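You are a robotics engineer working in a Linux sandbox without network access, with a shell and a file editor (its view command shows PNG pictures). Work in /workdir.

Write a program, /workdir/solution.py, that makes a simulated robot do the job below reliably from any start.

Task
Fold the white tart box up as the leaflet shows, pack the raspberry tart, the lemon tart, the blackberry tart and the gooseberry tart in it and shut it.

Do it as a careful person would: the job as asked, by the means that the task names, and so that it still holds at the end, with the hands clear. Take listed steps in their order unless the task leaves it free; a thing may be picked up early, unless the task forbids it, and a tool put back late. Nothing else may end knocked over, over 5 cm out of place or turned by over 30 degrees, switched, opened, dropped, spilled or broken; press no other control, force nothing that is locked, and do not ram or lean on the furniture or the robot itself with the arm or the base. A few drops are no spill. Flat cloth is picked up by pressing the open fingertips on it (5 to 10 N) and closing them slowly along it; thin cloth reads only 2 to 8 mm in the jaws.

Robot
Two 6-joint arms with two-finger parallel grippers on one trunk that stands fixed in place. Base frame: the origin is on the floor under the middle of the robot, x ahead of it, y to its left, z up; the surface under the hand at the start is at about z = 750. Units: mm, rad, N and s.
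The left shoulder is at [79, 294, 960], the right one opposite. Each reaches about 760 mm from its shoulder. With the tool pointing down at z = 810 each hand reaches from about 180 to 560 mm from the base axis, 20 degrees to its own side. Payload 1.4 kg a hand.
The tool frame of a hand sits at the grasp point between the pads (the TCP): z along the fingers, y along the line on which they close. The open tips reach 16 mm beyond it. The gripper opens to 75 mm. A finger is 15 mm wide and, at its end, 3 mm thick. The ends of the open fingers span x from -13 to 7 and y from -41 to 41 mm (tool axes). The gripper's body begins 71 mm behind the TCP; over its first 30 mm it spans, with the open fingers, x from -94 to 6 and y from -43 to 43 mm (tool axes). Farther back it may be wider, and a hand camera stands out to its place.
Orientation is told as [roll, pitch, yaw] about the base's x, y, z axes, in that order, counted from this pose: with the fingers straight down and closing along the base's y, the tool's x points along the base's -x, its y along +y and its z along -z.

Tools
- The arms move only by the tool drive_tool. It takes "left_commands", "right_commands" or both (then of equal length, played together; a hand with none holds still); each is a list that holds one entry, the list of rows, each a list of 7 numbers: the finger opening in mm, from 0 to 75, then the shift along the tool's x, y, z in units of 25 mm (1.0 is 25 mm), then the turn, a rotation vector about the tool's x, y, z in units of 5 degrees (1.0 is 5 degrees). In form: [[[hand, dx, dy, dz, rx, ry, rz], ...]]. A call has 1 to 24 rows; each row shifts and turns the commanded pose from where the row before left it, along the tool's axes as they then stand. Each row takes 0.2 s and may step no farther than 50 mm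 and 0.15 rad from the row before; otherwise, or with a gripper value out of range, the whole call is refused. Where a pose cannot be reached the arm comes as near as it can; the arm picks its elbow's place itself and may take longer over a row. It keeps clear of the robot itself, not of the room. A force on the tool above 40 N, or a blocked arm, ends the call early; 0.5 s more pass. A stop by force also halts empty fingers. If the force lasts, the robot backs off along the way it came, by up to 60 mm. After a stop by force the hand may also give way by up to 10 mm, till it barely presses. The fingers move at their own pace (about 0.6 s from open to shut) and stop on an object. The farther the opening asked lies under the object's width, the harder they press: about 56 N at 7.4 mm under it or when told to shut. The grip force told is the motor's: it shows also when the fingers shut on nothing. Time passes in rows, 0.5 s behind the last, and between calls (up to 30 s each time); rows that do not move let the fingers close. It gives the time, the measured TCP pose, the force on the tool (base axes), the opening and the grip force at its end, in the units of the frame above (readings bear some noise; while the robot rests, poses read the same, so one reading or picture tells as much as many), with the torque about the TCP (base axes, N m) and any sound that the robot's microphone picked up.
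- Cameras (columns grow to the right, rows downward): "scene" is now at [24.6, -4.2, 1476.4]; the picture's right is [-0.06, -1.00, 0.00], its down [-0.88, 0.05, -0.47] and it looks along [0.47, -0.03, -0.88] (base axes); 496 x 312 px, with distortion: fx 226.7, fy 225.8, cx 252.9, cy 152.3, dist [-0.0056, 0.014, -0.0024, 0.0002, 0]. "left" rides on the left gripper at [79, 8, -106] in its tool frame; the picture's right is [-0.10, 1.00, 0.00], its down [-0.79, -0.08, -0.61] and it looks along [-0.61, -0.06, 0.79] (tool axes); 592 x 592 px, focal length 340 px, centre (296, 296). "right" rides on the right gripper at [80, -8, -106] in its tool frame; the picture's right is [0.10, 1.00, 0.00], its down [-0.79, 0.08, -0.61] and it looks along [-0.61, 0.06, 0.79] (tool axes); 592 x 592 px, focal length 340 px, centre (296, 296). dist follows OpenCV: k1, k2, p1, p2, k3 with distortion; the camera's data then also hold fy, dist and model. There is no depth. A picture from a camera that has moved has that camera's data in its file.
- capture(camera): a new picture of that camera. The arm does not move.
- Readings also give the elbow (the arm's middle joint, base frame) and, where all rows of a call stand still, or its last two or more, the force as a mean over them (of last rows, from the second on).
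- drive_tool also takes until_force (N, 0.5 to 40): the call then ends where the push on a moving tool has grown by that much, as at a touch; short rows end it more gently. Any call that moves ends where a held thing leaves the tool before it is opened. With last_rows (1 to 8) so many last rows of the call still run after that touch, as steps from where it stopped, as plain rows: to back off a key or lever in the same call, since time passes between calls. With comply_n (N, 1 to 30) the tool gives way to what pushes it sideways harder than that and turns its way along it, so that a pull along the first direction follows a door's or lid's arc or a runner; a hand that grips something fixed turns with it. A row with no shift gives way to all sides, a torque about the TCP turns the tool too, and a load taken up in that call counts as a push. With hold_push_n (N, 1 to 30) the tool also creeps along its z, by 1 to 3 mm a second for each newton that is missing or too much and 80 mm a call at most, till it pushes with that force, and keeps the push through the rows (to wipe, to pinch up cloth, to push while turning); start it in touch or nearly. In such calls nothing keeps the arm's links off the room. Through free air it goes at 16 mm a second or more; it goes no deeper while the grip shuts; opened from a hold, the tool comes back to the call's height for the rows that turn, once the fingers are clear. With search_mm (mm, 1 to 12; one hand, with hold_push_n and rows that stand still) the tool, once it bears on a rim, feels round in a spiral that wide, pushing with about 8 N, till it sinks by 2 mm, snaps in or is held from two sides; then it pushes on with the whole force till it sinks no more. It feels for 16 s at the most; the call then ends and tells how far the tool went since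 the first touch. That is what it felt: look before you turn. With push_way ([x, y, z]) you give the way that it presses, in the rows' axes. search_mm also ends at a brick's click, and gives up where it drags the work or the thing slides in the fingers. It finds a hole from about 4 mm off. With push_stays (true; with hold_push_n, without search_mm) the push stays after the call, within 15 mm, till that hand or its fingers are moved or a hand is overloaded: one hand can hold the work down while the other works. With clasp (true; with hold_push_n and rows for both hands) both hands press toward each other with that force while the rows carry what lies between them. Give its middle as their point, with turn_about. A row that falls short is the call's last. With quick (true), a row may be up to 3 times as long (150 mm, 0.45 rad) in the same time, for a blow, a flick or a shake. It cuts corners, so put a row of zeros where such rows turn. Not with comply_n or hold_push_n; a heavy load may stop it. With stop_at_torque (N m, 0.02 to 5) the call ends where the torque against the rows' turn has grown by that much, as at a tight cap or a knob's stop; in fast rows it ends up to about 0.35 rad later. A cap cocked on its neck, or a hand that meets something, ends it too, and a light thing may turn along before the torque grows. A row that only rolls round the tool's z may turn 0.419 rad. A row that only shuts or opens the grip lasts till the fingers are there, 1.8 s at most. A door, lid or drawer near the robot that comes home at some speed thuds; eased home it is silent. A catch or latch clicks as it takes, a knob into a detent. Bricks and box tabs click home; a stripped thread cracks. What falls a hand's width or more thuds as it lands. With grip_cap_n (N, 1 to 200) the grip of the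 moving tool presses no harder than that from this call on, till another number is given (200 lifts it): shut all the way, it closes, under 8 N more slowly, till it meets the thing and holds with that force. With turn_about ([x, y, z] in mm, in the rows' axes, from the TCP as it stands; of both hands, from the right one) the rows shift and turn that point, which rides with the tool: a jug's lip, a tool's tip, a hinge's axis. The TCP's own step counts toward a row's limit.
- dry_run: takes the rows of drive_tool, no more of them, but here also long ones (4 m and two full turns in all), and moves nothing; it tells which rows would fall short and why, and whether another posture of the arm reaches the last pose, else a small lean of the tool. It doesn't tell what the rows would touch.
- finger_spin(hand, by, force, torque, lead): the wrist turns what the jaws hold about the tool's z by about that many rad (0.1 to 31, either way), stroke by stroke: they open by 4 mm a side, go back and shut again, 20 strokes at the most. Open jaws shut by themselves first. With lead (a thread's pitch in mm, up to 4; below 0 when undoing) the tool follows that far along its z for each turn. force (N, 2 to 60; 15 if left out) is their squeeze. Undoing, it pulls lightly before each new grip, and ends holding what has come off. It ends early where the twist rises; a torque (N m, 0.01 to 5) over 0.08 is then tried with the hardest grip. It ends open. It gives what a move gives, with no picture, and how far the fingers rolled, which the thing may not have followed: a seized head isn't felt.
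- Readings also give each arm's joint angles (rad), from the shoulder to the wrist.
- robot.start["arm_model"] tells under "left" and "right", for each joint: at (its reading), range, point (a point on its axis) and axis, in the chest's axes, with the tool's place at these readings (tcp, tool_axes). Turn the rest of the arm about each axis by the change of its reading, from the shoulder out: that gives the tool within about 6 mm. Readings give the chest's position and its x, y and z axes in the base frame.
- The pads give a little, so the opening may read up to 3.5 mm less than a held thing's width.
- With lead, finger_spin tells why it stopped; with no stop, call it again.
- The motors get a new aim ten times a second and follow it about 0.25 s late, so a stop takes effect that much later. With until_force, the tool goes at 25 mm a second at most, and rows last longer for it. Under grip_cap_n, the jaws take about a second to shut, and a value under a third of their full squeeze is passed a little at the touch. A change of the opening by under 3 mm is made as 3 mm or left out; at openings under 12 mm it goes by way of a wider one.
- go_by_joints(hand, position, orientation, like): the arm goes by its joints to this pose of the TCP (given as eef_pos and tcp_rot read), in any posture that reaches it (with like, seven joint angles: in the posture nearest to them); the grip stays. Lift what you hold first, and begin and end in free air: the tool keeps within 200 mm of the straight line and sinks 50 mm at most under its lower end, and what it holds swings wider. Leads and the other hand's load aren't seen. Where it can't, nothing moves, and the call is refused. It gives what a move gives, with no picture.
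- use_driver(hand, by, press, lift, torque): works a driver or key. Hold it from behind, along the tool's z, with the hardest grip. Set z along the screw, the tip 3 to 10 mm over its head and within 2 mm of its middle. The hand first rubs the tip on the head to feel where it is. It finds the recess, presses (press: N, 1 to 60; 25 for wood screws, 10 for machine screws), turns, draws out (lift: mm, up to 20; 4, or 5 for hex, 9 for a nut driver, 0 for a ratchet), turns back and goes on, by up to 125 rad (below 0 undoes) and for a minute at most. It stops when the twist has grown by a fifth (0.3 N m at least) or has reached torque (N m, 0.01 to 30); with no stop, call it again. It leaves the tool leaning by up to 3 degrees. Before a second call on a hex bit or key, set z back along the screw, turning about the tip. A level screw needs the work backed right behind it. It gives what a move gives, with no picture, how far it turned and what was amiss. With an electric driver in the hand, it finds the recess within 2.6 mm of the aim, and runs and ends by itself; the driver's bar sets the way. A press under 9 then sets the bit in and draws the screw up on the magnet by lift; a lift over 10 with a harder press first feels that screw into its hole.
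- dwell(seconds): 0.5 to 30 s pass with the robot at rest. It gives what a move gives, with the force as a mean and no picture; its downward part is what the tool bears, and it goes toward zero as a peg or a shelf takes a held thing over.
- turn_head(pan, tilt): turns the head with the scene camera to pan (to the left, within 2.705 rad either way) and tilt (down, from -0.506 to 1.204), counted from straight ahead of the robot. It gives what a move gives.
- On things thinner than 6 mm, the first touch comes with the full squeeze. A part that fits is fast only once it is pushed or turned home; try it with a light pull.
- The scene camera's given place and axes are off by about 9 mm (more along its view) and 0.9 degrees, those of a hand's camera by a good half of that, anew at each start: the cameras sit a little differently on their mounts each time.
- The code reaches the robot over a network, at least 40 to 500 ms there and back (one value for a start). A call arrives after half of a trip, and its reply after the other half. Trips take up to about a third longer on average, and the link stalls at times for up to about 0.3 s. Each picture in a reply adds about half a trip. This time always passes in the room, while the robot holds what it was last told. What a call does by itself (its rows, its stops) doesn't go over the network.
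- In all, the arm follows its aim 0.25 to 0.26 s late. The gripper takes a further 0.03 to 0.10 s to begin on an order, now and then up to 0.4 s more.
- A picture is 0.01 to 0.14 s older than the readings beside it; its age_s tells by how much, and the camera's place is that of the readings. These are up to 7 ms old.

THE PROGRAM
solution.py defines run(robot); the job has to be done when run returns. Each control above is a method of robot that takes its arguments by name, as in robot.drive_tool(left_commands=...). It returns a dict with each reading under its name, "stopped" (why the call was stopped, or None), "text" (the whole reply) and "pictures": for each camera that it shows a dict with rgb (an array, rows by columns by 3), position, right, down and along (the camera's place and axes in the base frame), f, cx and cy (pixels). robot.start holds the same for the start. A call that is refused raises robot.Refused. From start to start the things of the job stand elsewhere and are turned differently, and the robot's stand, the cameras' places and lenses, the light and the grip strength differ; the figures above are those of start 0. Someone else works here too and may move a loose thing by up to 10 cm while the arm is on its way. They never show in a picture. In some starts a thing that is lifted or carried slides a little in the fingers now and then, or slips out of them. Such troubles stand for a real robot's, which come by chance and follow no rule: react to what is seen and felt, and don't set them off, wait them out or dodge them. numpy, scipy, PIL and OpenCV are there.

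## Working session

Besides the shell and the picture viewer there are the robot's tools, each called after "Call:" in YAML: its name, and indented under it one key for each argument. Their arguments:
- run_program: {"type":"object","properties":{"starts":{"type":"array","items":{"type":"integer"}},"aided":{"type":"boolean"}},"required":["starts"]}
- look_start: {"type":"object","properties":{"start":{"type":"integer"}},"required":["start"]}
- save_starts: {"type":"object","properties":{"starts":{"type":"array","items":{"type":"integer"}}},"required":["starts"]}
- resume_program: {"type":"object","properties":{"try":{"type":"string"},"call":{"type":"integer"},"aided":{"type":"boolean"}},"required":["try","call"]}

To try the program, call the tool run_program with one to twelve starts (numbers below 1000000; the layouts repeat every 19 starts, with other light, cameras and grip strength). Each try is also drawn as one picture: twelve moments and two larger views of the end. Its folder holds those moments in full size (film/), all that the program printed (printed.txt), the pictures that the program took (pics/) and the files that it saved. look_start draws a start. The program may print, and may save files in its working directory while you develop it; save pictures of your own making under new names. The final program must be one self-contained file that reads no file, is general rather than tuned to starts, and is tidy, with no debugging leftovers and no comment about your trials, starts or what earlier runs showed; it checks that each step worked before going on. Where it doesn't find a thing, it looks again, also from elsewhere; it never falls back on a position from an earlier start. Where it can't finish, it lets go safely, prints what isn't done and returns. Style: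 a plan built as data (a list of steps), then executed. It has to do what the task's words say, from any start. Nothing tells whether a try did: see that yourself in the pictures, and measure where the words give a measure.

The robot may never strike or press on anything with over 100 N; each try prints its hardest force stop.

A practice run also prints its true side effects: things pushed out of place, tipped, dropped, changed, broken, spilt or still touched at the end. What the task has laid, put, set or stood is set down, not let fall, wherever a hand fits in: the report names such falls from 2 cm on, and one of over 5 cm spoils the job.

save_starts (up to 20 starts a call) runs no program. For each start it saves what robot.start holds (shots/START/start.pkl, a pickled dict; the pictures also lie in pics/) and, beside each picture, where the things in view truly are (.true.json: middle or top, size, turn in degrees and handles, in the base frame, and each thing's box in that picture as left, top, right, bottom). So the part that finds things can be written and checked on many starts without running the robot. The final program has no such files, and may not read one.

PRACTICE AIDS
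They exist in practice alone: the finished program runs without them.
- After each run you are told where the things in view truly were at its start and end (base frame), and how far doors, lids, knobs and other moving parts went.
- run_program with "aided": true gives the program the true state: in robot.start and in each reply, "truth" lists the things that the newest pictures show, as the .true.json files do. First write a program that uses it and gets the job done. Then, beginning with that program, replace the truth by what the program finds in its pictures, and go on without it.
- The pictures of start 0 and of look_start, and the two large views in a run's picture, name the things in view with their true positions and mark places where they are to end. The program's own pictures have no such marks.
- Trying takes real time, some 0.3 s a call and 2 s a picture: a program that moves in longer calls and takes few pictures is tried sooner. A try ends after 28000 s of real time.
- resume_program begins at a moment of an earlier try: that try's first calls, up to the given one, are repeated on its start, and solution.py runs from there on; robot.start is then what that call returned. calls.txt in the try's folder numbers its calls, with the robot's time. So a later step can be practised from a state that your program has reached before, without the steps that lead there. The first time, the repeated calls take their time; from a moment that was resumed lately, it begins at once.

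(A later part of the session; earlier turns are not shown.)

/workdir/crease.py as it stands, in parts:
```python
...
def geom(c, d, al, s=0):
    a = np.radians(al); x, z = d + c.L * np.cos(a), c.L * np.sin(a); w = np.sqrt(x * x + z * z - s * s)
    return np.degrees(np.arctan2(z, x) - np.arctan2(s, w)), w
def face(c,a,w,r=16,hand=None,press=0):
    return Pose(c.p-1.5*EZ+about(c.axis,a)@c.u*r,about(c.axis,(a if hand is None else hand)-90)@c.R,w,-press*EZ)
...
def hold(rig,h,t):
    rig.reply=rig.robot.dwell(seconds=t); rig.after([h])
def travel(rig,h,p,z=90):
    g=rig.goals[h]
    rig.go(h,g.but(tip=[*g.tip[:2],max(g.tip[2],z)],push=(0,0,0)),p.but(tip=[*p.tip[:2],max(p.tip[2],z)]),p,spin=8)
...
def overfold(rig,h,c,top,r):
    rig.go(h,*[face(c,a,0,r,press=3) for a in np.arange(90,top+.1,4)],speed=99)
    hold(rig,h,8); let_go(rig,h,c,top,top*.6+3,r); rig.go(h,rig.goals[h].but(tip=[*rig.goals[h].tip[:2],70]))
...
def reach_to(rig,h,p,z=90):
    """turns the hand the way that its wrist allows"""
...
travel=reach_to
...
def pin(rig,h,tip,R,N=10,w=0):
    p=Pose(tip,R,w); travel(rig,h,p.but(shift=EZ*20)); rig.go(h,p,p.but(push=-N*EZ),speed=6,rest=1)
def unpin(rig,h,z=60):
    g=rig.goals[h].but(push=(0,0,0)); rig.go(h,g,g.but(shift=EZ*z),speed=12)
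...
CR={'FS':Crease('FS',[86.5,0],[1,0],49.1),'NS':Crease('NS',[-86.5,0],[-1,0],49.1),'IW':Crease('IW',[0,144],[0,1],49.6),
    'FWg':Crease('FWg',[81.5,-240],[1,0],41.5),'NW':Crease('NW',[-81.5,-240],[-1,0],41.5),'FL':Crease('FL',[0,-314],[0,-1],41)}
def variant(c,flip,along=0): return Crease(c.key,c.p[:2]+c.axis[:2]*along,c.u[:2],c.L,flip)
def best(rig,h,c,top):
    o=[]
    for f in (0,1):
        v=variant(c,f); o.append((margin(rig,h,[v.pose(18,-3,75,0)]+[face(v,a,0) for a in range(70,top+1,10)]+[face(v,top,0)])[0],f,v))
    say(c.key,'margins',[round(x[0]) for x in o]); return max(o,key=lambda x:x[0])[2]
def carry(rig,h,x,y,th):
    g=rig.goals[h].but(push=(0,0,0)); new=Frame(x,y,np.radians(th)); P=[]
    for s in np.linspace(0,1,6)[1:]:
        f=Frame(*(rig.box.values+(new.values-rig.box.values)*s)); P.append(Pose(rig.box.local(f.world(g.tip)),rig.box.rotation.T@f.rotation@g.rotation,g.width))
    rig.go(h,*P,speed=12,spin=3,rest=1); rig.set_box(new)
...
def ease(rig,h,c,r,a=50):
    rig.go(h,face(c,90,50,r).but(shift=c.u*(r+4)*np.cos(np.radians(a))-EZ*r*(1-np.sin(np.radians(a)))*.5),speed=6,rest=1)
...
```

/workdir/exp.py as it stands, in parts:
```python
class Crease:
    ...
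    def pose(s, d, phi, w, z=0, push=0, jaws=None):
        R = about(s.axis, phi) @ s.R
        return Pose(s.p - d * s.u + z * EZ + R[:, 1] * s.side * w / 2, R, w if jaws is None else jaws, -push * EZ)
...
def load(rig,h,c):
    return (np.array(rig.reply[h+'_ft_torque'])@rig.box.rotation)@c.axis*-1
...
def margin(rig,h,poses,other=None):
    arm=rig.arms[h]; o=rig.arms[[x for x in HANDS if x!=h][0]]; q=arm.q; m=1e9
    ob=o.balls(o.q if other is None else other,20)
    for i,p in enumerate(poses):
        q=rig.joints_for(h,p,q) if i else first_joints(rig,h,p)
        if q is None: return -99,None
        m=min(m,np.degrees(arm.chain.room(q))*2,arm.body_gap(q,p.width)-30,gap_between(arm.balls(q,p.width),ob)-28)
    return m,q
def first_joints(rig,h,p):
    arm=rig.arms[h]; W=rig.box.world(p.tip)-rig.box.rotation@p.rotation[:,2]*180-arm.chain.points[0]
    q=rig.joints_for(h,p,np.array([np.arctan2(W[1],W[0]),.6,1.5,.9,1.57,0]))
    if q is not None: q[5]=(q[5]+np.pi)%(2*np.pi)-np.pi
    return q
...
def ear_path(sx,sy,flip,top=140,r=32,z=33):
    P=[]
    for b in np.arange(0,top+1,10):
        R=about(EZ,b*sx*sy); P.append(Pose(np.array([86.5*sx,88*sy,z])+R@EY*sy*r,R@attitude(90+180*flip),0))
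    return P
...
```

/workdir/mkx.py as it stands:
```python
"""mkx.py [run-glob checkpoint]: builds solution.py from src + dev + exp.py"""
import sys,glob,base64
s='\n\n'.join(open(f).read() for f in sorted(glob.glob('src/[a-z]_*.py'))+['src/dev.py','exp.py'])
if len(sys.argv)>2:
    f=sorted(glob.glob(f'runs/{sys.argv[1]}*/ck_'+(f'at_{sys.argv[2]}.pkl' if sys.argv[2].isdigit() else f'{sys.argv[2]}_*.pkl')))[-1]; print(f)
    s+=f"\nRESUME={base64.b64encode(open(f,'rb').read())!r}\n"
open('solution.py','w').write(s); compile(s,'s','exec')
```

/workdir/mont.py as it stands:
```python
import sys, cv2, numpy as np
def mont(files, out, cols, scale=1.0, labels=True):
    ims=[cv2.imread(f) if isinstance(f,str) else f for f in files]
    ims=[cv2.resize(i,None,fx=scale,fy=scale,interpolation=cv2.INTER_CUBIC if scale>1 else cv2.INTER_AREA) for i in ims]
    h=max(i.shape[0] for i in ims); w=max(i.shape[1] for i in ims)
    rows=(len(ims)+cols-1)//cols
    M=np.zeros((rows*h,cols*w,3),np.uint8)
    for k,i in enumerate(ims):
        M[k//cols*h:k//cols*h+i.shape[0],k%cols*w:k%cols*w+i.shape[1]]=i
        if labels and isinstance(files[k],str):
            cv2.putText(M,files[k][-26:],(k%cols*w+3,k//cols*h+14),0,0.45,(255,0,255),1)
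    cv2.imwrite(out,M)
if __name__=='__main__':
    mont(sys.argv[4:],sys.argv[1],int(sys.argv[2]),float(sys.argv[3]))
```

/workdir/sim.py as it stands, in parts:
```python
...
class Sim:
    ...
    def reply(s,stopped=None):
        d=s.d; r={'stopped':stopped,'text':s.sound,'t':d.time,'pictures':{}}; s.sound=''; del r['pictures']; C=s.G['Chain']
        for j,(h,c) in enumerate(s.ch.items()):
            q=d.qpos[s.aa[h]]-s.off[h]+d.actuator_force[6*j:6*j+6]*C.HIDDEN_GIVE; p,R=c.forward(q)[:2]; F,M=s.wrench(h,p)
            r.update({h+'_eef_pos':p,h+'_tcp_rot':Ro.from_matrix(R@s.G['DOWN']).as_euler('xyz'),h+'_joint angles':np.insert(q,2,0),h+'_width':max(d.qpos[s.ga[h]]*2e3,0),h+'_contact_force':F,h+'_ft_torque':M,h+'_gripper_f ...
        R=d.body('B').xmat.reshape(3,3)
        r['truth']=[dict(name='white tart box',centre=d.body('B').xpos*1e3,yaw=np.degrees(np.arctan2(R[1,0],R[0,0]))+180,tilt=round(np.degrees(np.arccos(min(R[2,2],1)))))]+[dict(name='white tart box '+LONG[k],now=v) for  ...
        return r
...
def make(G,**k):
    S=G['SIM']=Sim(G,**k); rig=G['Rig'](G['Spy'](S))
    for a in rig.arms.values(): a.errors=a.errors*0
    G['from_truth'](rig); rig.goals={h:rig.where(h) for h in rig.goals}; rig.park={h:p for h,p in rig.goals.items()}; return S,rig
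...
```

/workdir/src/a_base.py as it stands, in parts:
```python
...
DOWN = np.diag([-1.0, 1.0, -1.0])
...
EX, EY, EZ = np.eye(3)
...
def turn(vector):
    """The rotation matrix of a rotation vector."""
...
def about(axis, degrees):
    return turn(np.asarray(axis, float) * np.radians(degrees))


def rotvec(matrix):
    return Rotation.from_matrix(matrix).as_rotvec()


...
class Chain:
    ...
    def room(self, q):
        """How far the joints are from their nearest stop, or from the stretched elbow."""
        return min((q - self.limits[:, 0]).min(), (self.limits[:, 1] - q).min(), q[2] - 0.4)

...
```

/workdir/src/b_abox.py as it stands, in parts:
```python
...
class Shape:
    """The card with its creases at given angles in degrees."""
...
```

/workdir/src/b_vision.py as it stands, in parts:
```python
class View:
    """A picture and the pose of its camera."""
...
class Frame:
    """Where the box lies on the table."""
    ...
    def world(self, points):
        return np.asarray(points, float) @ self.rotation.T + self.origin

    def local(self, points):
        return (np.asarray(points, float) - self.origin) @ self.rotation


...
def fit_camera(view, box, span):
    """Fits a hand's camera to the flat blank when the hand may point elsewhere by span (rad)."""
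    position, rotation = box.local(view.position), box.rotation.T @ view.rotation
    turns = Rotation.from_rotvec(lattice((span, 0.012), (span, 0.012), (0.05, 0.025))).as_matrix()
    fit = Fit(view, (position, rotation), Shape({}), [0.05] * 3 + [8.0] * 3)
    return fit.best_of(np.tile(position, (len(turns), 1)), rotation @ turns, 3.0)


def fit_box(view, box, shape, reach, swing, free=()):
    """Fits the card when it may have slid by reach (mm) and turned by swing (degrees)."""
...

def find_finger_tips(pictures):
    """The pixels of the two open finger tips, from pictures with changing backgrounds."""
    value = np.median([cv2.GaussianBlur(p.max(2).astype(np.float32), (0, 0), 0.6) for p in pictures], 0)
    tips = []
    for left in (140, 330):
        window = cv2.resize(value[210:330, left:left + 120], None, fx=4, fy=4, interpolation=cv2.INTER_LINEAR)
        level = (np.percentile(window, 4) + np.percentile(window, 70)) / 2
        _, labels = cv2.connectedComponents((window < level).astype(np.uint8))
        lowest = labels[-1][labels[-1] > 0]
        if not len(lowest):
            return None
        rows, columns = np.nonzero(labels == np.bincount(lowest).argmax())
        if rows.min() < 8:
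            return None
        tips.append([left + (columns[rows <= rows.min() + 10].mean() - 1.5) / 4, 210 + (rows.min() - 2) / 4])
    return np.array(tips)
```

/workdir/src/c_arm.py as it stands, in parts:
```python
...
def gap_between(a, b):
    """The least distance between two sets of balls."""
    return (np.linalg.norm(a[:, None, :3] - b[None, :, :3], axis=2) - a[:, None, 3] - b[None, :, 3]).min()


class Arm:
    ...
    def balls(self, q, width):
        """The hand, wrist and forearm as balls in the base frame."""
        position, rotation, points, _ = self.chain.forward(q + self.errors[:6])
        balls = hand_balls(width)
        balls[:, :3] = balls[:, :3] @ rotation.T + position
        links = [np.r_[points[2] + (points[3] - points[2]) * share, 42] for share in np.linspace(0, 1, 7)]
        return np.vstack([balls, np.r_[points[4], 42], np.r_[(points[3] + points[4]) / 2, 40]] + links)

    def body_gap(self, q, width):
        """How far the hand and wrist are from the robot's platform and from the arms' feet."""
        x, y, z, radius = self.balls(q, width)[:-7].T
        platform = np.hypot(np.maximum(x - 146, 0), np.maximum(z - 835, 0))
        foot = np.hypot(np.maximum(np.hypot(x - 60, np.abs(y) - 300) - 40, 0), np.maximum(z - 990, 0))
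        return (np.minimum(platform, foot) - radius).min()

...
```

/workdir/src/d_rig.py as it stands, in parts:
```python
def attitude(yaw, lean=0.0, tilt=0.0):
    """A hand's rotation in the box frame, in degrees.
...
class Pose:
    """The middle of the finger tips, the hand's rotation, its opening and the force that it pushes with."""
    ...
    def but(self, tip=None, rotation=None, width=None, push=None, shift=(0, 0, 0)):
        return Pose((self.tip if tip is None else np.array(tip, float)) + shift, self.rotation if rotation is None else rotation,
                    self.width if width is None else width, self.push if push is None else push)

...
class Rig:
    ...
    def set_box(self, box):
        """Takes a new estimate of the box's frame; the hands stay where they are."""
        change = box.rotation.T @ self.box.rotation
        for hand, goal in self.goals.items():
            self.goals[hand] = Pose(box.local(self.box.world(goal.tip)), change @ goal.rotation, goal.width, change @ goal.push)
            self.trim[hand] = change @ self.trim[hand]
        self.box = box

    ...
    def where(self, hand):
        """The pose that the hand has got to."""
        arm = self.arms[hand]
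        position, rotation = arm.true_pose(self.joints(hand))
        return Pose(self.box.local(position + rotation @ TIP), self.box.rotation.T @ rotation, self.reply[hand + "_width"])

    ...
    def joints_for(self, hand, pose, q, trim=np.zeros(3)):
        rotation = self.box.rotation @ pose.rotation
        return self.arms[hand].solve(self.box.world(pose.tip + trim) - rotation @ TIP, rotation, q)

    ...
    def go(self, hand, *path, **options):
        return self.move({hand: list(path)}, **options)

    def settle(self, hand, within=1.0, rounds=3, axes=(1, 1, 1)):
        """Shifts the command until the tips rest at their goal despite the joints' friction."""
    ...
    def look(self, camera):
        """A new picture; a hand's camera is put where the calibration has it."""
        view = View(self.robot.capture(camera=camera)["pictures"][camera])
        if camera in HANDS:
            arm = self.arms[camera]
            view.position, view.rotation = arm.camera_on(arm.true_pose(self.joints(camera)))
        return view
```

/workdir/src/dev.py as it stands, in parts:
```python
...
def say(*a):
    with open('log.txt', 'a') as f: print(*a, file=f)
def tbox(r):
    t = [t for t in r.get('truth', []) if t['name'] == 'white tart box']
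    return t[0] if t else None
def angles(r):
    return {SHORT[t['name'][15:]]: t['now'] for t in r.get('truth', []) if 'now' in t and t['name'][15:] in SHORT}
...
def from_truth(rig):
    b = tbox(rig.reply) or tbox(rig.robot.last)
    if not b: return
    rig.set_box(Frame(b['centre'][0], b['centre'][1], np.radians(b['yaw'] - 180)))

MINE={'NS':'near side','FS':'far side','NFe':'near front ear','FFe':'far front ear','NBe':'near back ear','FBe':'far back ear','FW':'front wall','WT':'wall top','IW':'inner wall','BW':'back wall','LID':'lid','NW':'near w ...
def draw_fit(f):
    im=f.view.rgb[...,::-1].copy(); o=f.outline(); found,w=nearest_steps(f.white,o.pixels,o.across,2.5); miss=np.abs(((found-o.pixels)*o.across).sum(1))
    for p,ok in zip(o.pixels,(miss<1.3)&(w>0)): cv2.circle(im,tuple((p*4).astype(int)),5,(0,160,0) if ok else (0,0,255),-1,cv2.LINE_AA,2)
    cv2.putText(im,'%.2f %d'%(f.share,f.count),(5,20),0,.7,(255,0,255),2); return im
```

```bash
cd /workdir && cat > vt.py <<'E'
import json,glob,time,cv2,numpy as np,sim
from mont import mont
G=sim.load(True); globals().update(G)
def view(f):
    d=json.load(open(f[:-4]+'.json')); d['rgb']=cv2.imread(f)[...,::-1]; return View(d)
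E
cat > t2.py <<'E'
from vt import *
box=Frame(350,-206,np.radians(-19)); ims=[]
for f in sorted(glob.glob('runs/025_start14/pics/0[0-9][1-9]_*t.png')):
    v=view(f); t=time.time(); F=fit_camera(v,box,.12); t1=time.time()-t
    v.position,v.rotation=box.world(F.pose[0])+[0,0,1.5],turn([.008,0,0])@box.rotation@F.pose[1]
    t=time.time(); F2=fit_box(v,Frame(370,-220,np.radians(-25)),Shape({}),30,9); print(f[-13:],'%.2f %d %.2fs | %.2f %.2fs'%(F.share,F.count,t1,F2.share,time.time()-t),(F2.pose[0]-F.pose[0]).round(1)); ims.append(draw_fit(F2))
v=view('runs/025_start14/pics/002_scene.png'); t=time.time(); F=fit_box(v,Frame(420,-140,np.radians(5)),Shape({}),110,35); print(F.share,time.time()-t,F.pose[0],box.local(v.position))
mont(ims[:3]+[draw_fit(F)],'v/a.png',4,.6)
E
python3 t2.py
```

```text
004_right.png 0.99 121 0.12s | 0.98 0.11s [-1.5 -1.5  1.4]
006_right.png 0.99 118 0.08s | 0.98 0.08s [0.2 0.7 0.8]
009_right.png 0.97 151 0.08s | 0.98 0.09s [ 0.7 -1.   0.6]
011_right.png 0.91 137 0.07s | 0.91 0.08s [ 1.  -1.1  0.3]
013_right.png 0.99 162 0.08s | 0.99 0.09s [ 0.3 -0.2  0.4]
016_right.png 0.94 158 0.08s | 0.92 0.09s [0.2 0.2 0.2]
/022_left.png 0.98 167 0.09s | 0.99 0.09s [-0.  -0.2  0.2]
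/024_left.png 0.81 129 0.09s | 0.82 0.08s [-0.3 -1.3  0.2]
/027_left.png 0.97 174 0.09s | 0.96 0.13s [-0.  -0.3  1. ]
/029_left.png 0.99 138 0.08s | 0.99 0.08s [ 0.4 -1.   0.9]
/031_left.png 0.99 99 0.07s | 1.00 0.14s [ 0.7 -3.6  1.3]
0.9918365670306923 0.07819795608520508 [-363.7   94.6  722.9] [-378.    88.2  723.3]
```

```bash
cd /workdir && cat >> crease.py <<'E'
def truth_shape(rig): return Shape({MINE[k]:v for k,v in angles(rig.reply).items()})
def sight(rig,h,free=(),reach=25,swing=8):
    if not hasattr(rig,'shape'): rig.shape=truth_shape(rig)
    if not hasattr(rig.robot,'r') or not hasattr(rig.robot.r,'finger_spin') or 'pictures' not in rig.robot.start:
        if 'truth' in rig.reply: from_truth(rig); rig.shape=truth_shape(rig)
        return
    v=rig.look(h); f=fit_box(v,rig.box,rig.shape,reach,swing,free); tip=rig.box.world(rig.where(h).tip)
    cv2.imwrite(f'fit_{rig.robot.n:03d}.jpg',draw_fit(f))
    seen=f.pose[0]+f.pose[1]@v.rotation.T@(tip-v.position); T=v.rotation@f.pose[1].T; yaw=np.arctan2(T[1,0]-T[0,1],T[0,0]+T[1,1])
    o=tip-turn([0,0,yaw])@seen; b=tbox(rig.robot.last); A=angles(rig.robot.last); INV={v:k for k,v in MINE.items()}
    tb=Frame(b['centre'][0],b['centre'][1],np.radians(b['yaw']-180))
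    say(f"  sight {f.share:.2f} {f.count:.0f} tip{seen.round(1).tolist()} vs truth{(seen-tb.local(tip)).round(1).tolist()} yaw{(np.degrees(yaw)-b['yaw']+360)%360-180:.1f} tilt{np.degrees(rotvec(T.T@turn([0,0,yaw])))[:2].round(1).tolist()}",*[f"{INV[k]}={f.shape.angles[k]:.0f}/{A.get(INV[k],-99):.0f}" for k in free])
    if f.share>.55: rig.set_box(Frame(o[0],o[1],yaw)); rig.shape=f.shape
    return f
def setang(rig,**k): rig.shape=rig.shape.but({MINE[n]:v for n,v in k.items()})
def nick(rig,h,c,top=32,N=17,S=12,d=18):
    t=-2.6
    travel(rig,h,c.pose(d, t, 75, 22)); sight(rig,h); rig.go(h, c.pose(d, t, 75, 6), speed=6, rest=2); sight(rig,h,reach=6,swing=2)
    rig.go(h, c.pose(d, t, 75, 5), rest=1); rig.settle(h,1.5,2,(1,1,0))
    rig.go(h, c.pose(d, t, 75), c.pose(d, t, 75, 0, N), speed=3, rest=1); sight(rig,h,reach=6,swing=2)
    w1=c.L+12
    rig.go(h, *[c.pose(12+(w-w1)/2, t, w, 0, N, w-1.5) for w in np.linspace(75,w1,5)[1:]], speed=99, rest=1, grip_cap_n=200)
    rig.go(h, c.pose(12, t, w1, 0, N, 0), rest=3, grip_cap_n=S)
    w1=rig.reply[h+'_width']; d=w1-c.L
    if d<5: say('pin too near',d)
    rig.go(h, *[c.pose(d, p, w1, 0, N, 0) for p in np.arange(t,3,.6)],*[c.pose(d,*geom(c,d,a),0,N,0) for a in np.arange(6,top+.1,2)],speed=99)
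    hold(rig,h,4); p,w=geom(c,d,top)
    rig.go(h,c.pose(d,p,75,0,N),speed=99,rest=1); rig.go(h,c.pose(d,p,75,0,0),c.pose(d,p,75,8,0),c.pose(d,0,75,8,0),spin=5)
    setang(rig,**{c.key:16}); sight(rig,h,[MINE[c.key]])
def bite(rig,h,c,al,z=4,S=30,top=86):
    D=c.L*np.sin(np.radians(al))-z
    span=lambda a: D/np.tan(np.radians(a))+3/np.sin(np.radians(a))
    def at(a,w,out=0,jaws=0):
        a=np.radians(a); return Pose(c.p+c.u*(c.L*np.cos(a)+1.5*np.sin(a)+out-w/2)+EZ*(c.L*np.sin(a)-3-D),c.R,jaws)
    rig.go(h,at(al,75,12,75),speed=5,rest=1)
    rig.go(h,at(al,span(al)),speed=4,rest=3,grip_cap_n=S)
    rig.go(h,*[at(a,span(a)) for a in np.arange(al,top+.1,2 if al<30 else 4)],speed=99,grip_cap_n=200)
    return c.L-D
def wall(rig,h,c,top):
    k=MINE[c.key]; nick(rig,h,c); r=bite(rig,h,c,rig.shape.angles[k]); hold(rig,h,3); ease(rig,h,c,r)
    setang(rig,**{c.key:48}); sight(rig,h,[k])
    r=bite(rig,h,c,45,14); overfold(rig,h,c,top,r); setang(rig,**{c.key:top*.6-3}); sight(rig,h,[k])
E
./x 036 52 <<'E'
from_truth(rig); rig.shape=truth_shape(rig)
wall(rig,h,best(rig,h,CR['NS'],130),130)
E
```

```text
runs/036_start14/ck_at_52.pkl
FAKE FAIL Trouble('the right hand cannot reach [-135.    0.    5.] of the box') ['nick:rig.go(h, *[c.pose(d, p, w1, 0, N, 0) for p in np.arange(t,3,.6)],*[c.pose(d,*ge', 'go:return self.move({hand: list(path)}, **options)', 'move:planned = {hand: self.rows_for(hand, path) for hand, path in poses.items()}']
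```

```bash
cd /workdir && python3 - <<'E'
s=open('crease.py').read()
s=s.replace("""    if d<5: say('pin too near',d)
""","""    if d<5: say('pin too near',d); d=12; w1=c.L+d
""")
open('crease.py','w').write(s)
E
./x 036 52 <<'E'
from_truth(rig); rig.shape=truth_shape(rig)
wall(rig,h,best(rig,h,CR['NS'],130),130)
E
```

```text
runs/036_start14/ck_at_52.pkl
fake ok
```

Call:
resume_program:
  try: "036_start14"
  call: 52
  aided: true

```text
start 14: the program crashed; ended at 176 s after 27 calls; force stops 0; side effects: tart box right side is still touched; picture: runs/037_start14/film.png
truly, at the start (base frame, mm): white tart box middle [350.0, -206.0, 751.0], turned 161.0 degrees; raspberry tart middle [378.0, 179.0, 763.0], turned -114.0 degrees; white tart box inside top [349.0, -208.0, 753.0], turned 161.0 degrees; lemon tart middle [343.0, 100.0, 763.0], turned -114.0 degrees; blackberry tart middle [456.0, 145.0, 763.0], turned -114.0 degrees; gooseberry tart middle [422.0, 66.0, 763.0], turned -114.0 degrees; small baking sheet middle [400.0, 123.0, 755.0], turned -114.0 degrees; white tart box right front ear middle [284.0, -59.0, 751.0], turned to -0.0 degrees (shut 90.0, open 0.0); white tart box right side middle [245.0, -170.0, 751.0], turned to 0.0 degrees (shut 90.0, open 0.0); white tart box front wall middle [388.0, -96.0, 751.0], turned to -0.0 degrees (shut 90.0, open 0.0); white tart box wall top middle [397.0, -70.0, 751.0], turned to -0.0 degrees (shut 90.0, open 0.0); white tart box inner wall middle [406.0, -44.0, 751.0], turned to 0.0 degrees (shut 90.0, open 0.0); white tart box right back ear middle [207.0, -279.0, 751.0], turned to 0.0 degrees (shut 90.0, open 0.0); white tart box left front ear middle [493.0, -131.0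, 751.0], turned to -0.0 degrees (shut 90.0, open 0.0); white tart box left side middle [455.0, -242.0, 751.0], turned to 0.0 degrees (shut 90.0, open 0.0); white tart box back wall middle [312.0, -316.0, 751.0], turned to -0.0 degrees (shut 90.0, open 0.0)
truly, at the end (base frame, mm): white tart box middle [423.0, -256.0, 757.0], turned -175.0 degrees; raspberry tart middle [378.0, 179.0, 763.0], turned -114.0 degrees; white tart box inside top [424.0, -258.0, 758.0], turned -175.0 degrees; lemon tart middle [343.0, 100.0, 763.0], turned -114.0 degrees; blackberry tart middle [456.0, 145.0, 763.0], turned -114.0 degrees; gooseberry tart middle [422.0, 66.0, 763.0], turned -114.0 degrees; white tart box right side middle [336.0, -264.0, 786.0], turned to 84.5 degrees (shut 90.0, open 0.0); white tart box right front ear middle [325.0, -147.0, 785.0], turned to 0.0 degrees (shut 90.0, open 0.0); white tart box back wall middle [434.0, -372.0, 757.0], turned to 0.2 degrees (shut 90.0, open 0.0); white tart box front wall middle [413.0, -141.0, 756.0], turned to 0.3 degrees (shut 90.0, open 0.0); white tart box wall top middle [410.0, -113.0, 756.0], turned to -0.0 degrees (shut 90.0, open 0.0); white tart box left side middle [515.0, -248.0, 776.0], turned to 79.7 degrees (shut 90.0, open 0.0); white tart box inner wall middle [407.0, -86.0, 756.0], turned to -0.0 degrees (shut 90.0, open 0.0); white tart box left back ear middle [526.0, -363.0, 776.0], turned to -1.3 degrees (shut 90.0, open 0.0); white tart box left front ear middle [505.0, -131.0, 775.0], turned to -1.3 degrees (shut 90.0, open 0.0); white tart box right lid wing middle [344.0, -495.0, 764.0], turned to 0.9 degrees (shut 90.0, open 0.0)
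truly, parts that move: white tart box right front ear turns from 90 (shut) to 0 (open) degrees: -0 at the start, -0 to 0.1 on the way, 0 at the end; white tart box right side turns from 90 (shut) to 0 (open) degrees: 0 at the start, 0 to 87 on the way, 84.5 at the end; white tart box front wall turns from 90 (shut) to 0 (open) degrees: -0 at the start, -0 to 0.3 on the way, 0.3 at the end; white tart box wall top turns from 90 (shut) to 0 (open) degrees: -0 at the start, -0 to -0 on the way, -0 at the end; white tart box inner wall turns from 90 (shut) to 0 (open) degrees: 0 at the start, 0 to 0 on the way, -0 at the end; white tart box right back ear turns from 90 (shut) to 0 (open) degrees: 0 at the start, 0 to 0.9 on the way, 0.9 at the end; white tart box left front ear turns from 90 (shut) to 0 (open) degrees: -0 at the start, -1.7 to 0.3 on the way, -1.3 at the end; white tart box left side turns from 90 (shut) to 0 (open) degrees: 0 at the start, 0 to 135.7 on the way, 79.7 at the end
Traceback (most recent call last):
  File "solution.py", line 1028, in run
    wall(rig,h,best(rig,h,CR['NS'],130),130)
    ~~~~^^^^^^^^^^^^^^^^^^^^^^^^^^^^^^^^^^^^
  File "solution.py", line 1024, in wall
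    r=bite(rig,h,c,45,14); overfold(rig,h,c,top,r); setang(rig,**{c.key:top*.6-3}); sight(rig,h,[k])
                           ~~~~~~~~^^^^^^^^^^^^^^^
  File "solution.py", line 832, in overfold
    rig.go(h,*[face(c,a,0,r,press=3) for a in np.arange(90,top+.1,4)],speed=99)
    ~~~~~~^^^^^^^^^^^^^^^^^^^^^^^^^^^^^^^^^^^^^^^^^^^^^^^^^^^^^^^^^^^^^^^^^^^^^
  File "solution.py", line 673, in go
    return self.move({hand: list(path)}, **options)
           ~~~~~~~~~^^^^^^^^^^^^^^^^^^^^^^^^^^^^^^^
  File "solution.py", line 643, in move
    planned = {hand: self.rows_for(hand, path) for hand, path in poses.items()}
                     ~~~~~~~~~~~~~^^^^^^^^^^^^
  File "solution.py", line 630, in rows_for
    raise Trouble(f"the {hand} hand cannot reach {np.round(pose.tip)} of the box")
<run_path>.Trouble: the right hand cannot reach [-68.   0.  23.] of the box
```

```bash
cd /workdir && S='s/ FBe-1| FFe-1| FS80//g' ./lg 50; python3 mont.py v/a.png 3 0.7 runs/037*/fit_*.jpg
```

```text
/workdir/runs/037_start14
NS margins [15, 15]
#53 r g[-98,0,90] e[1.7,-0.8,1.7] w75 F[4,0,0] r[0,0,0] M[-2,7,5] G0 B403,-256,752,7 NS1 
#54 r g[-106,0,23] e[-7.3,1.0,2.2] w75 F[0,-1,1] r[0,1,0] M[-4,6,7] G0 B403,-256,752,7 NS1 
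  sight 0.85 82 tip[-120.6, 3.7, 25.4] vs truth[-7.4, 2.7, -0.1] yaw-0.7 tilt[0.4, -0.1]
#56 r g[-106,0,7] e[2.8,1.0,1.3] w75 F[-2,0,2] r[0,-1,0] M[2,2,2] G0 B403,-256,752,7 NS1 
  sight 0.83 64 tip[-103.8, 0.7, 8.4] vs truth[-8.0, 2.6, -0.3] yaw-0.6 tilt[0.3, 0.1]
#58 r g[-106,0,6] e[2.5,1.2,1.6] w75 F[-3,-1,2] r[0,0,0] M[-2,1,1] G0 B403,-256,752,7 NS1 
#59 r g[-106,0,6] e[1.5,-1.1,1.2] w75 F[2,0,1] r[0,0,-1] M[-4,2,-4] G0 B403,-256,752,7 NS1 
#60 r g[-106,0,6] e[0.6,-0.2,1.4] w75 F[3,0,-2] r[0,0,0] M[-5,0,0] G0 B403,-256,752,7 NS1 
#61 r g[-106,0,1] e[-2.9,0.5,0.5] w74 F[2,-1,23] r[0,0,0] M[-15,74,11] G0 B403,-256,752,7 NS1 
  sight 0.87 63 tip[-109.9, 1.0, 1.0] vs truth[-9.0, 3.1, -0.8] yaw-0.6 tilt[0.5, 0.1]
#63 r g[-105,0,2] e[-1.5,-0.5,0.5] w60 F[1,0,13] r[0,0,0] M[2,-13,-6] G4 B401,-257,751,7 
#64 r g[-105,0,2] e[-1.8,-0.8,0.4] w60 F[-1,0,17] r[0,0,0] M[3,-45,-1] G12 B401,-257,751,7 
#65 r g[-102,0,16] e[-4.2,0.6,-0.2] w54 F[-9,1,18] r[0,0,0] M[2,-53,-12] G8 B402,-257,751,7 NS35 
#66 r g[-102,0,16] e[-4.2,0.4,-0.2] w54 F[-4,0,18] r[0,0,0] M[3,-42,-7] G8 B402,-257,751,7 NS35 
#67 r g[-109,0,20] e[-5.5,-0.7,1.0] w74 F[0,0,18] r[0,1,0] M[-8,-40,-5] G0 B402,-256,751,7 NS16 
#68 r g[-113,0,11] e[-6.3,1.5,0.9] w75 F[3,-1,-2] r[0,1,0] M[-7,2,-4] G0 B404,-257,752,7 NS16 
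  sight 0.84 52 tip[-119.5, -0.1, 11.2] vs truth[-7.9, 0.3, -0.7] yaw-0.9 tilt[0.5, 0.0] NS=16/16
#70 r g[-109,0,4] e[0.2,-0.5,0.7] w75 F[-4,0,2] r[0,0,0] M[-7,9,2] G0 B404,-257,752,7 NS16 
#71 r g[-112,0,4] e[-0.7,-0.1,0.7] w40 F[3,0,-1] r[0,0,0] M[-6,2,1] G1 B405,-257,751,7 NS15 
#72 r g[-106,0,34] e[3.7,2.0,3.5] w5 F[-1,-4,8] r[1,-2,0] M[17,-37,10] G52 B406,-257,751,7 NS68 
#73 r g[-91,0,39] e[1.9,2.0,2.6] w2 F[-4,1,1] r[1,-1,0] M[-9,-23,7] G53 B406,-257,752,7 NS86 
#74 r g[-91,0,39] e[2.2,2.0,2.6] w2 F[-2,0,2] r[1,-1,0] M[6,-19,7] G53 B406,-257,752,7 NS87 
#75 r g[-114,0,36] e[-1.9,3.0,1.7] w50 F[4,0,-2] r[1,0,0] M[5,3,-8] G0 B424,-257,752,5 NS48 
  sight 0.84 54 tip[-137.8, 8.1, 37.5] vs truth[-9.7, 7.5, -0.3] yaw-0.6 tilt[0.2, -0.0] NS=48/48
#77 r g[-97,0,14] e[-1.0,1.9,1.0] w73 F[-3,1,2] r[1,-1,0] M[-1,3,1] G0 B424,-257,752,5 NS48 
#78 r g[-110,0,14] e[-2.0,1.7,1.2] w23 F[3,0,0] r[1,0,0] M[1,0,-6] G0 B423,-257,752,5 NS47 
#79 r g[-90,0,28] e[-1.6,3.7,2.7] w3 F[-4,0,2] r[1,0,0] M[9,-20,6] G10 B423,-256,757,5 tilt3 NS84 
    planned = {hand: self.rows_for(hand, path) for hand, path in poses.items()}
                     ~~~~~~~~~~~~~^^^^^^^^^^^^
  File "solution.py", line 630, in rows_for
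    raise Trouble(f"the {hand} hand cannot reach {np.round(pose.tip)} of the box")
<run_path>.Trouble: the right hand cannot reach [-68.   0.  23.] of the box
```

View /workdir/v/a.png

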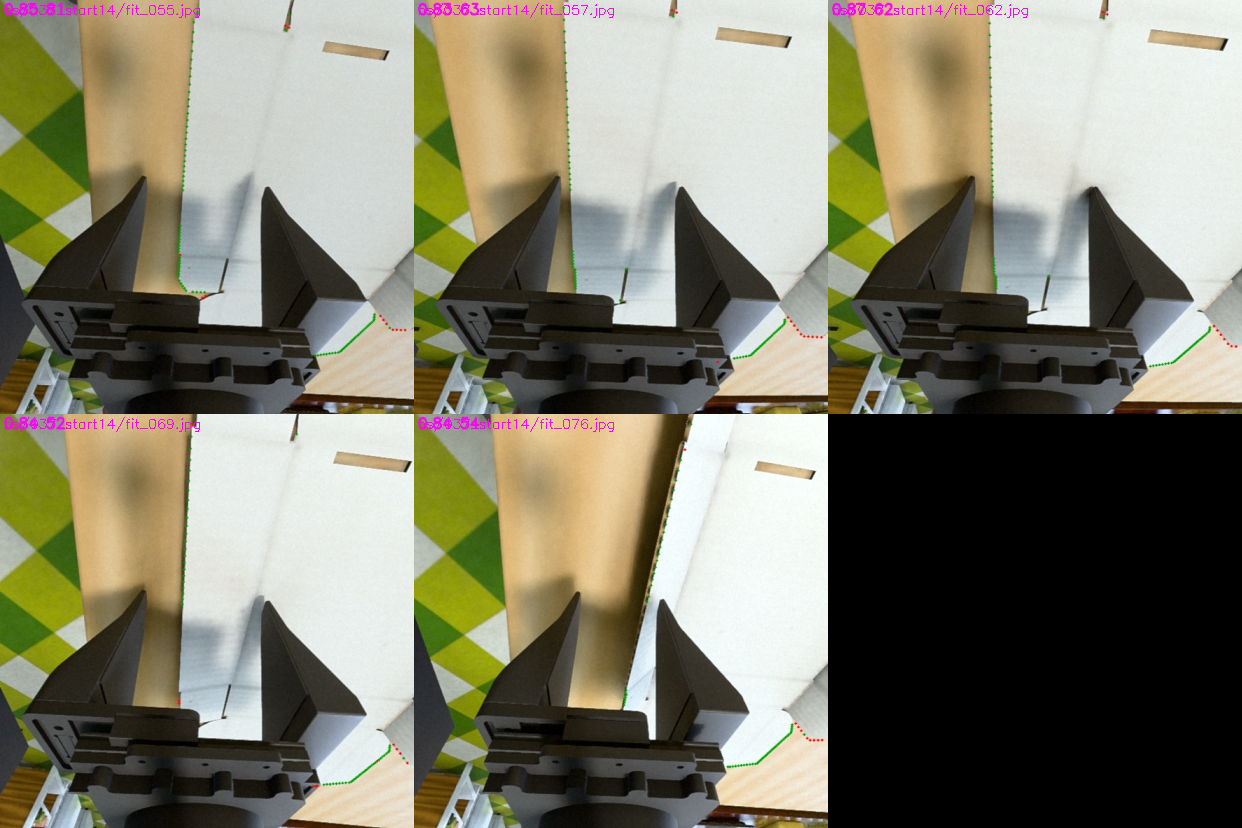

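```bash
cd /workdir
cat > k9.py <<'E'
from sim import *
import itertools
G=load(True); globals().update(G); h='right'
S,rig=make(G,box=(390,-250,5)); R_,L_=rig.arms['right'],rig.arms['left']
def pinR(b,l,ro): return about(EZ,b)@about(EY,l)@about(EZ,ro)@DOWN
for box in [(390,-250,5),(400,-200,5),(390,-290,10),(380,-250,20)]:
  rig.set_box(Frame(box[0],box[1],np.radians(box[2]))); C=[]
  for x,b,l,ro in itertools.product((-60,0,60),(75,90,105,120,135),(40,48,56),(0,90,180,270)):
    p=Pose([x,180,3],pinR(b,l,ro),0); q=first_joints(rig,'left',p)
    if q is None: continue
    B=L_.balls(q,0); m=min(np.degrees(L_.chain.room(q))*2,L_.body_gap(q,0)-30,((B[4:,2]-B[4:,3]).min()-750)*4+30)
    if m>8: C.append((m,(x,b,l,ro),B))
  print(box,len(C))
  for sx,sy in itertools.product((1,-1),(1,-1)):
    m,f,P=max(((margin(rig,h,ear_path(sx,sy,f))[0],f,ear_path(sx,sy,f)) for f in (0,1)),key=lambda x:x[0]); q=first_joints(rig,h,P[0]); Bs=[]
    for p in P[::2]: q=rig.joints_for(h,p,q); Bs.append(R_.balls(q,30))
    Bs=np.vstack(Bs); o=sorted([(min(mm,gap_between(Bs,B)-28),k) for mm,k,B in C])[::-1][:3]
    print('  ',sx,sy,'flip',f,round(m),[(round(a),k) for a,k in o])
E
python3 k9.py
```

```text
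(390, -250, 5) 92
   1 1 flip 1 30 [(47, (0, 120, 56, 270)), (46, (0, 135, 56, 270)), (40, (0, 120, 56, 90))]
   1 -1 flip 0 41 [(117, (60, 90, 40, 180)), (116, (60, 105, 40, 180)), (114, (0, 90, 40, 180))]
   -1 1 flip 0 74 [(58, (60, 75, 56, 270)), (47, (60, 75, 48, 270)), (38, (60, 90, 56, 270))]
   -1 -1 flip 1 91 [(117, (60, 90, 40, 180)), (111, (60, 105, 40, 180)), (106, (60, 120, 40, 180))]
(400, -200, 5) 96
   1 1 flip 1 19 [(48, (0, 135, 56, 270)), (47, (0, 120, 56, 270)), (47, (0, 120, 56, 90))]
   1 -1 flip 0 55 [(116, (60, 105, 40, 180)), (114, (60, 90, 40, 180)), (114, (0, 90, 40, 180))]
   -1 1 flip 0 83 [(58, (60, 75, 56, 270)), (47, (60, 75, 48, 270)), (38, (60, 90, 56, 270))]
   -1 -1 flip 1 88 [(114, (60, 90, 40, 180)), (111, (60, 105, 40, 180)), (106, (60, 120, 40, 180))]
(390, -290, 10) 86
   1 1 flip 1 48 [(43, (0, 105, 56, 90)), (38, (0, 105, 56, 270)), (35, (0, 120, 48, 90))]
   1 -1 flip 0 23 [(117, (60, 90, 40, 180)), (116, (60, 105, 40, 180)), (114, (0, 90, 40, 180))]
   -1 1 flip 0 59 [(58, (60, 75, 56, 270)), (47, (60, 75, 48, 270)), (38, (60, 90, 56, 270))]
   -1 -1 flip 1 97 [(117, (60, 90, 40, 180)), (113, (60, 75, 40, 180)), (111, (60, 105, 40, 180))]
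(380, -250, 20) 65
   1 1 flip 1 52 [(31, (60, 105, 56, 270)), (30, (60, 120, 56, 270)), (29, (60, 105, 56, 90))]
   1 -1 flip 0 18 [(117, (60, 75, 40, 180)), (117, (60, 90, 40, 180)), (96, (60, 105, 40, 180))]
   -1 1 flip 0 26 [(58, (60, 75, 56, 270)), (47, (60, 75, 48, 270)), (38, (60, 90, 56, 270))]
   -1 -1 flip 1 97 [(117, (60, 75, 40, 180)), (117, (60, 90, 40, 180)), (96, (60, 105, 40, 180))]
```

```bash
cd /workdir && cat >> crease.py <<'E'
def bite(rig,h,c,al,z=4,top=86):
    D=c.L*np.sin(np.radians(al))-z
    span=lambda a: D/np.tan(np.radians(a))+3/np.sin(np.radians(a))
    def at(a,w,out=0,jaws=0):
        a=np.radians(a); return Pose(c.p+c.u*(c.L*np.cos(a)+1.5*np.sin(a)+out-w/2)+EZ*(c.L*np.sin(a)-3-D),c.R,jaws)
    rig.go(h,at(al,75,10,75),speed=5,rest=1)
    w=span(al); rig.go(h,at(al,w+6,3,w+6),speed=4,rest=2,grip_cap_n=200)
    rig.go(h,at(al,w),at(al,w),*[at(a,span(a)) for a in np.arange(al,top+.1,2 if al<30 else 4)],speed=99)
    return c.L-D
def pinR(b,l,ro): return about(EZ,b)@about(EY,l)@about(EZ,ro)@DOWN
def ear(rig,h,sx,sy,top=140):
    k=('F' if sx>0 else 'N')+('Fe' if sy>0 else 'Be')
    m,P=max(((margin(rig,h,P)[0],P) for P in (ear_path(sx,sy,f,top) for f in (0,1))),key=lambda x:x[0]); say('ear margin',round(m))
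    p=P[0].but(width=50,shift=EX*sx*9)
    travel(rig,h,p.but(shift=EZ*45)); sight(rig,h,reach=12,swing=4); rig.go(h,p,speed=9); rig.go(h,p.but(width=12),P[0],speed=3,rest=3,grip_cap_n=200)
    rig.go(h,*P,spin=6); hold(rig,h,7)
    n=int(top*.6/10+.5); rig.go(h,*P[:n-1:-1],P[n].but(width=8),P[n].but(width=14),P[n].but(width=30),P[n].but(width=30,shift=EZ*40),spin=7,speed=15); setang(rig,**{k:80})
def lpin(rig,x,b,l=48,N=8):
    if rig.goals['left'].push.any(): unpin(rig,'left',40)
    pin(rig,'left',[x,178,3],pinR(b,l,270),N)
def ears(rig):
    lpin(rig,0,120); ear(rig,'right',1,1); ear(rig,'right',1,-1); ear(rig,'right',-1,-1); lpin(rig,60,85); ear(rig,'right',-1,1)
    unpin(rig,'left'); park(rig,'left')
def park(rig,h): reach_to(rig,h,Pose(rig.box.local([230,400 if h=='left' else -400,930]),rig.box.rotation.T@attitude(0),75))
E
./x 037 75 <<'E'
c=variant(CR['NS'],0); setang(rig,NS=48); sight(rig,h)
r=bite(rig,h,c,45,14); rig.go(h,face(c,90,0,r)); carry(rig,h,385,-270,7); overfold(rig,h,c,130,r); setang(rig,NS=75)
rig.go(h,rig.goals[h].but(shift=EZ*40)); sight(rig,h,['near side'],35)
ears(rig); rig.look('scene')
E
cat > s9.py <<'E'
from sim import *
G=load(True); globals().update(G); h='right'
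S,rig=make(G,box=(390,-270,7),ang={'FS':80,'NS':74},err=1); rig.shape=truth_shape(rig)
ears(rig); print({k:round(v) for k,v in S.angles().items() if abs(v)>1},tbox(rig.reply),S.peak)
E
python3 s9.py
```

```text
runs/037_start14/ck_at_75.pkl
FAKE FAIL Trouble('the right hand cannot reach [-63. -37.  30.] of the box') ['carry:rig.go(h,*P,speed=12,spin=3,rest=1); rig.set_box(new)', 'go:return self.move({hand: list(path)}, **options)', 'move:planned = {hand: self.rows_for(hand, path) for hand, path in poses.items()}']Traceback (most recent call last):
  File "/workdir/s9.py", line 4, in <module>
    ears(rig); print({k:round(v) for k,v in S.angles().items() if abs(v)>1},tbox(rig.reply),S.peak)
    ~~~~^^^^^
  File "sol", line 1046, in ears
  File "sol", line 1039, in ear
  File "sol", line 673, in go
  File "sol", line 643, in move
  File "sol", line 630, in rows_for
Trouble: the right hand cannot reach [-47. -66.  72.] of the box
```

```bash
cd /workdir && sed -i 's/load(True)/load()/' s9.py && python3 s9.py 2>&1 | sed -E 's/ (r|M|e)\[[^ ]*//g; s/ G[0-9]+//g' | cut -c1-170 | head -32
```

```text
#1 l g[0,178,23] w0 F[0,0,0] B389,-269,751,7 FS80 NS74   | 
#2 l g[0,178,3] w0 F[-3,7,16] B396,-269,751,9 FS80 NS74   | IW/l.ta9 IW/l.tb8
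ear margin 31 | IW/l.ta9 IW/l.tb8
#3 l g[0,178,3] w0 F[-3,8,16] r g[96,120,78] w50 F[0,0,0] B437,-259,751,22 FS80 NS74   | IW/l.ta9 IW/l.tb8
#4 l g[-1,180,3] w0 F[-1,10,18] r g[96,120,33] w50 F[0,0,0] B457,-250,751,28 FS80 NS74   | IW/l.ta10 IW/l.tb10
#5 l g[-1,180,3] w0 F[-1,4,12] r g[86,120,33] w0 F[0,-2,-5] B451,-254,754,27 tilt1 FFe-4 FS92 FW-5 IW2 NS74 WT1   | FFe/r.ta20 FFe/r.tb19 IW/l.ta7 IW/l.tb6
#6 l g[-1,180,3] w0 F[0,1,8] r g[58,75,33] w2 F[-1,-1,6] B521,-258,754,54 tilt2 BW-2 FFe82 FS91 FW2 NS74   | table/l.ta6 table/l.tb2 FFe/FW2 FFe/r.ta66 FFe/r.tb65
#7 l g[-1,180,3] w0 F[0,1,8] r g[66,63,33] w2 F[-1,-1,7] B539,-245,752,65 tilt1 BW-1 FFe96 FS92 NS74   | table/l.ta6 table/l.tb2 B/FFe2 FFe/r.ta60 FFe/r.tb62
#8 l g[-1,180,3] w0 F[0,1,8] r g[66,63,33] w2 F[-2,0,7] B544,-239,752,69 tilt1 FFe93 FS91 NS74   | table/l.ta6 table/l.tb2 B/FFe1 FFe/r.ta81 FFe/r.tb79
#9 l g[-1,180,3] w0 F[0,1,8] r g[55,94,73] w30 F[0,0,0] B547,-245,751,66 FFe51 FS80 NS74   | table/l.ta6 table/l.tb2
ear margin 12 | table/l.ta6 table/l.tb2
#10 l g[-1,180,3] w0 F[0,1,8] r g[96,-120,78] w50 F[0,0,0] B547,-245,751,66 FFe51 FS80 NS74   | table/l.ta6 table/l.tb2
Traceback (most recent call last):
  File "/workdir/s9.py", line 4, in <module>
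    ears(rig); print({k:round(v) for k,v in S.angles().items() if abs(v)>1},tbox(rig.reply),S.peak)
    ~~~~^^^^^
  File "sol", line 1046, in ears
  File "sol", line 1039, in ear
  File "sol", line 673, in go
  File "sol", line 643, in move
  File "sol", line 630, in rows_for
Trouble: the right hand cannot reach [-47. -66.  72.] of the box
```

```bash
cd /workdir && sed -i 's/\[x,178,3\]/[x,176,4.5]/' crease.py && ./x 037 75 <<'E'
c=max((variant(CR['NS'],f) for f in (0,1)),key=lambda c:np.trace(c.R.T@rig.goals[h].rotation)); setang(rig,NS=48); sight(rig,h)
r=bite(rig,h,c,45,14); rig.go(h,face(c,90,0,r)); carry(rig,h,385,-270,7); overfold(rig,h,c,130,r); setang(rig,NS=75)
rig.go(h,rig.goals[h].but(shift=EZ*40)); sight(rig,h,['near side'],35)
ears(rig); rig.look('scene')
E
```

```text
runs/037_start14/ck_at_75.pkl
FAKE FAIL Trouble('the right hand cannot reach [41. 48. 30.] of the box') ['carry:rig.go(h,*P,speed=12,spin=3,rest=1); rig.set_box(new)', 'go:return self.move({hand: list(path)}, **options)', 'move:planned = {hand: self.rows_for(hand, path) for hand, path in poses.items()}']
```

```bash
cd /workdir && sed -i "s/rig.set_box(Frame(b\['centre'\]\[0\], b\['centre'\]\[1\], np.radians(b\['yaw'\] - 180)))/rig.set_box(Frame(b['centre'][0], b['centre'][1], np.radians(b['yaw'] % 360 - 180)))/" src/dev.py && python3 mkx.py 037 75 && python3 fake.py
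```

```text
runs/037_start14/ck_at_75.pkl
fake ok
```

Call:
resume_program:
  try: "037_start14"
  call: 75
  aided: true

```text
start 14: the program ran to its end; ended at 327 s after 52 calls; force stops 0; side effects: none; picture: runs/038_start14/film.png
truly, at the start (base frame, mm): white tart box middle [350.0, -206.0, 751.0], turned 161.0 degrees; raspberry tart middle [378.0, 179.0, 763.0], turned -114.0 degrees; white tart box inside top [349.0, -208.0, 753.0], turned 161.0 degrees; lemon tart middle [343.0, 100.0, 763.0], turned -114.0 degrees; blackberry tart middle [456.0, 145.0, 763.0], turned -114.0 degrees; gooseberry tart middle [422.0, 66.0, 763.0], turned -114.0 degrees; small baking sheet middle [400.0, 123.0, 755.0], turned -114.0 degrees; white tart box right front ear middle [284.0, -59.0, 751.0], turned to -0.0 degrees (shut 90.0, open 0.0); white tart box right side middle [245.0, -170.0, 751.0], turned to 0.0 degrees (shut 90.0, open 0.0); white tart box front wall middle [388.0, -96.0, 751.0], turned to -0.0 degrees (shut 90.0, open 0.0); white tart box wall top middle [397.0, -70.0, 751.0], turned to -0.0 degrees (shut 90.0, open 0.0); white tart box inner wall middle [406.0, -44.0, 751.0], turned to 0.0 degrees (shut 90.0, open 0.0); white tart box right back ear middle [207.0, -279.0, 751.0], turned to 0.0 degrees (shut 90.0, open 0.0); white tart box left front ear middle [493.0, -131.0, 751.0], turned to -0.0 degrees (shut 90.0, open 0.0); white tart box left side middle [455.0, -242.0, 751.0], turned to 0.0 degrees (shut 90.0, open 0.0); white tart box back wall middle [312.0, -316.0, 751.0], turned to -0.0 degrees (shut 90.0, open 0.0)
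truly, at the end (base frame, mm): white tart box middle [362.0, -266.0, 752.0], turned -174.0 degrees; raspberry tart middle [378.0, 179.0, 763.0], turned -114.0 degrees; white tart box inside top [362.0, -268.0, 753.0], turned -174.0 degrees; lemon tart middle [343.0, 100.0, 763.0], turned -114.0 degrees; blackberry tart middle [456.0, 145.0, 763.0], turned -114.0 degrees; gooseberry tart middle [422.0, 66.0, 763.0], turned -114.0 degrees; white tart box right front ear middle [287.0, -181.0, 783.0], turned to 82.0 degrees (shut 90.0, open 0.0); white tart box front wall middle [349.0, -150.0, 752.0], turned to 0.0 degrees (shut 90.0, open 0.0); white tart box wall top middle [346.0, -123.0, 752.0], turned to -0.1 degrees (shut 90.0, open 0.0); white tart box right side middle [269.0, -276.0, 775.0], turned to 74.9 degrees (shut 90.0, open 0.0); white tart box left front ear middle [413.0, -168.0, 781.0], turned to 82.3 degrees (shut 90.0, open 0.0); white tart box inner wall middle [343.0, -95.0, 752.0], turned to 0.1 degrees (shut 90.0, open 0.0); white tart box left side middle [452.0, -256.0, 776.0], turned to 80.3 degrees (shut 90.0, open 0.0); white tart box right back ear middle [306.0, -365.0, 782.0], turned to 81.7 degrees (shut 90.0, open 0.0); white tart box left back ear middle [435.0, -350.0, 780.0], turned to 81.8 degrees (shut 90.0, open 0.0); white tart box back wall middle [375.0, -382.0, 752.0], turned to -0.2 degrees (shut 90.0, open 0.0)
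truly, parts that move: white tart box right front ear turns from 90 (shut) to 0 (open) degrees: -0 at the start, -0.6 to 139.2 on the way, 82 at the end; white tart box right side turns from 90 (shut) to 0 (open) degrees: 0 at the start, 0 to 127 on the way, 74.9 at the end; white tart box front wall turns from 90 (shut) to 0 (open) degrees: -0 at the start, -4.5 to 0.5 on the way, 0 at the end; white tart box wall top turns from 90 (shut) to 0 (open) degrees: -0 at the start, -0.1 to 1.1 on the way, -0.1 at the end; white tart box inner wall turns from 90 (shut) to 0 (open) degrees: 0 at the start, 0 to 2.3 on the way, 0.1 at the end; white tart box right back ear turns from 90 (shut) to 0 (open) degrees: 0 at the start, -0.1 to 138.7 on the way, 81.7 at the end; white tart box left front ear turns from 90 (shut) to 0 (open) degrees: -0 at the start, -1.3 to 139.7 on the way, 82.3 at the end; white tart box left side turns from 90 (shut) to 0 (open) degrees: 0 at the start, 0 to 91.5 on the way, 80.3 at the end
```

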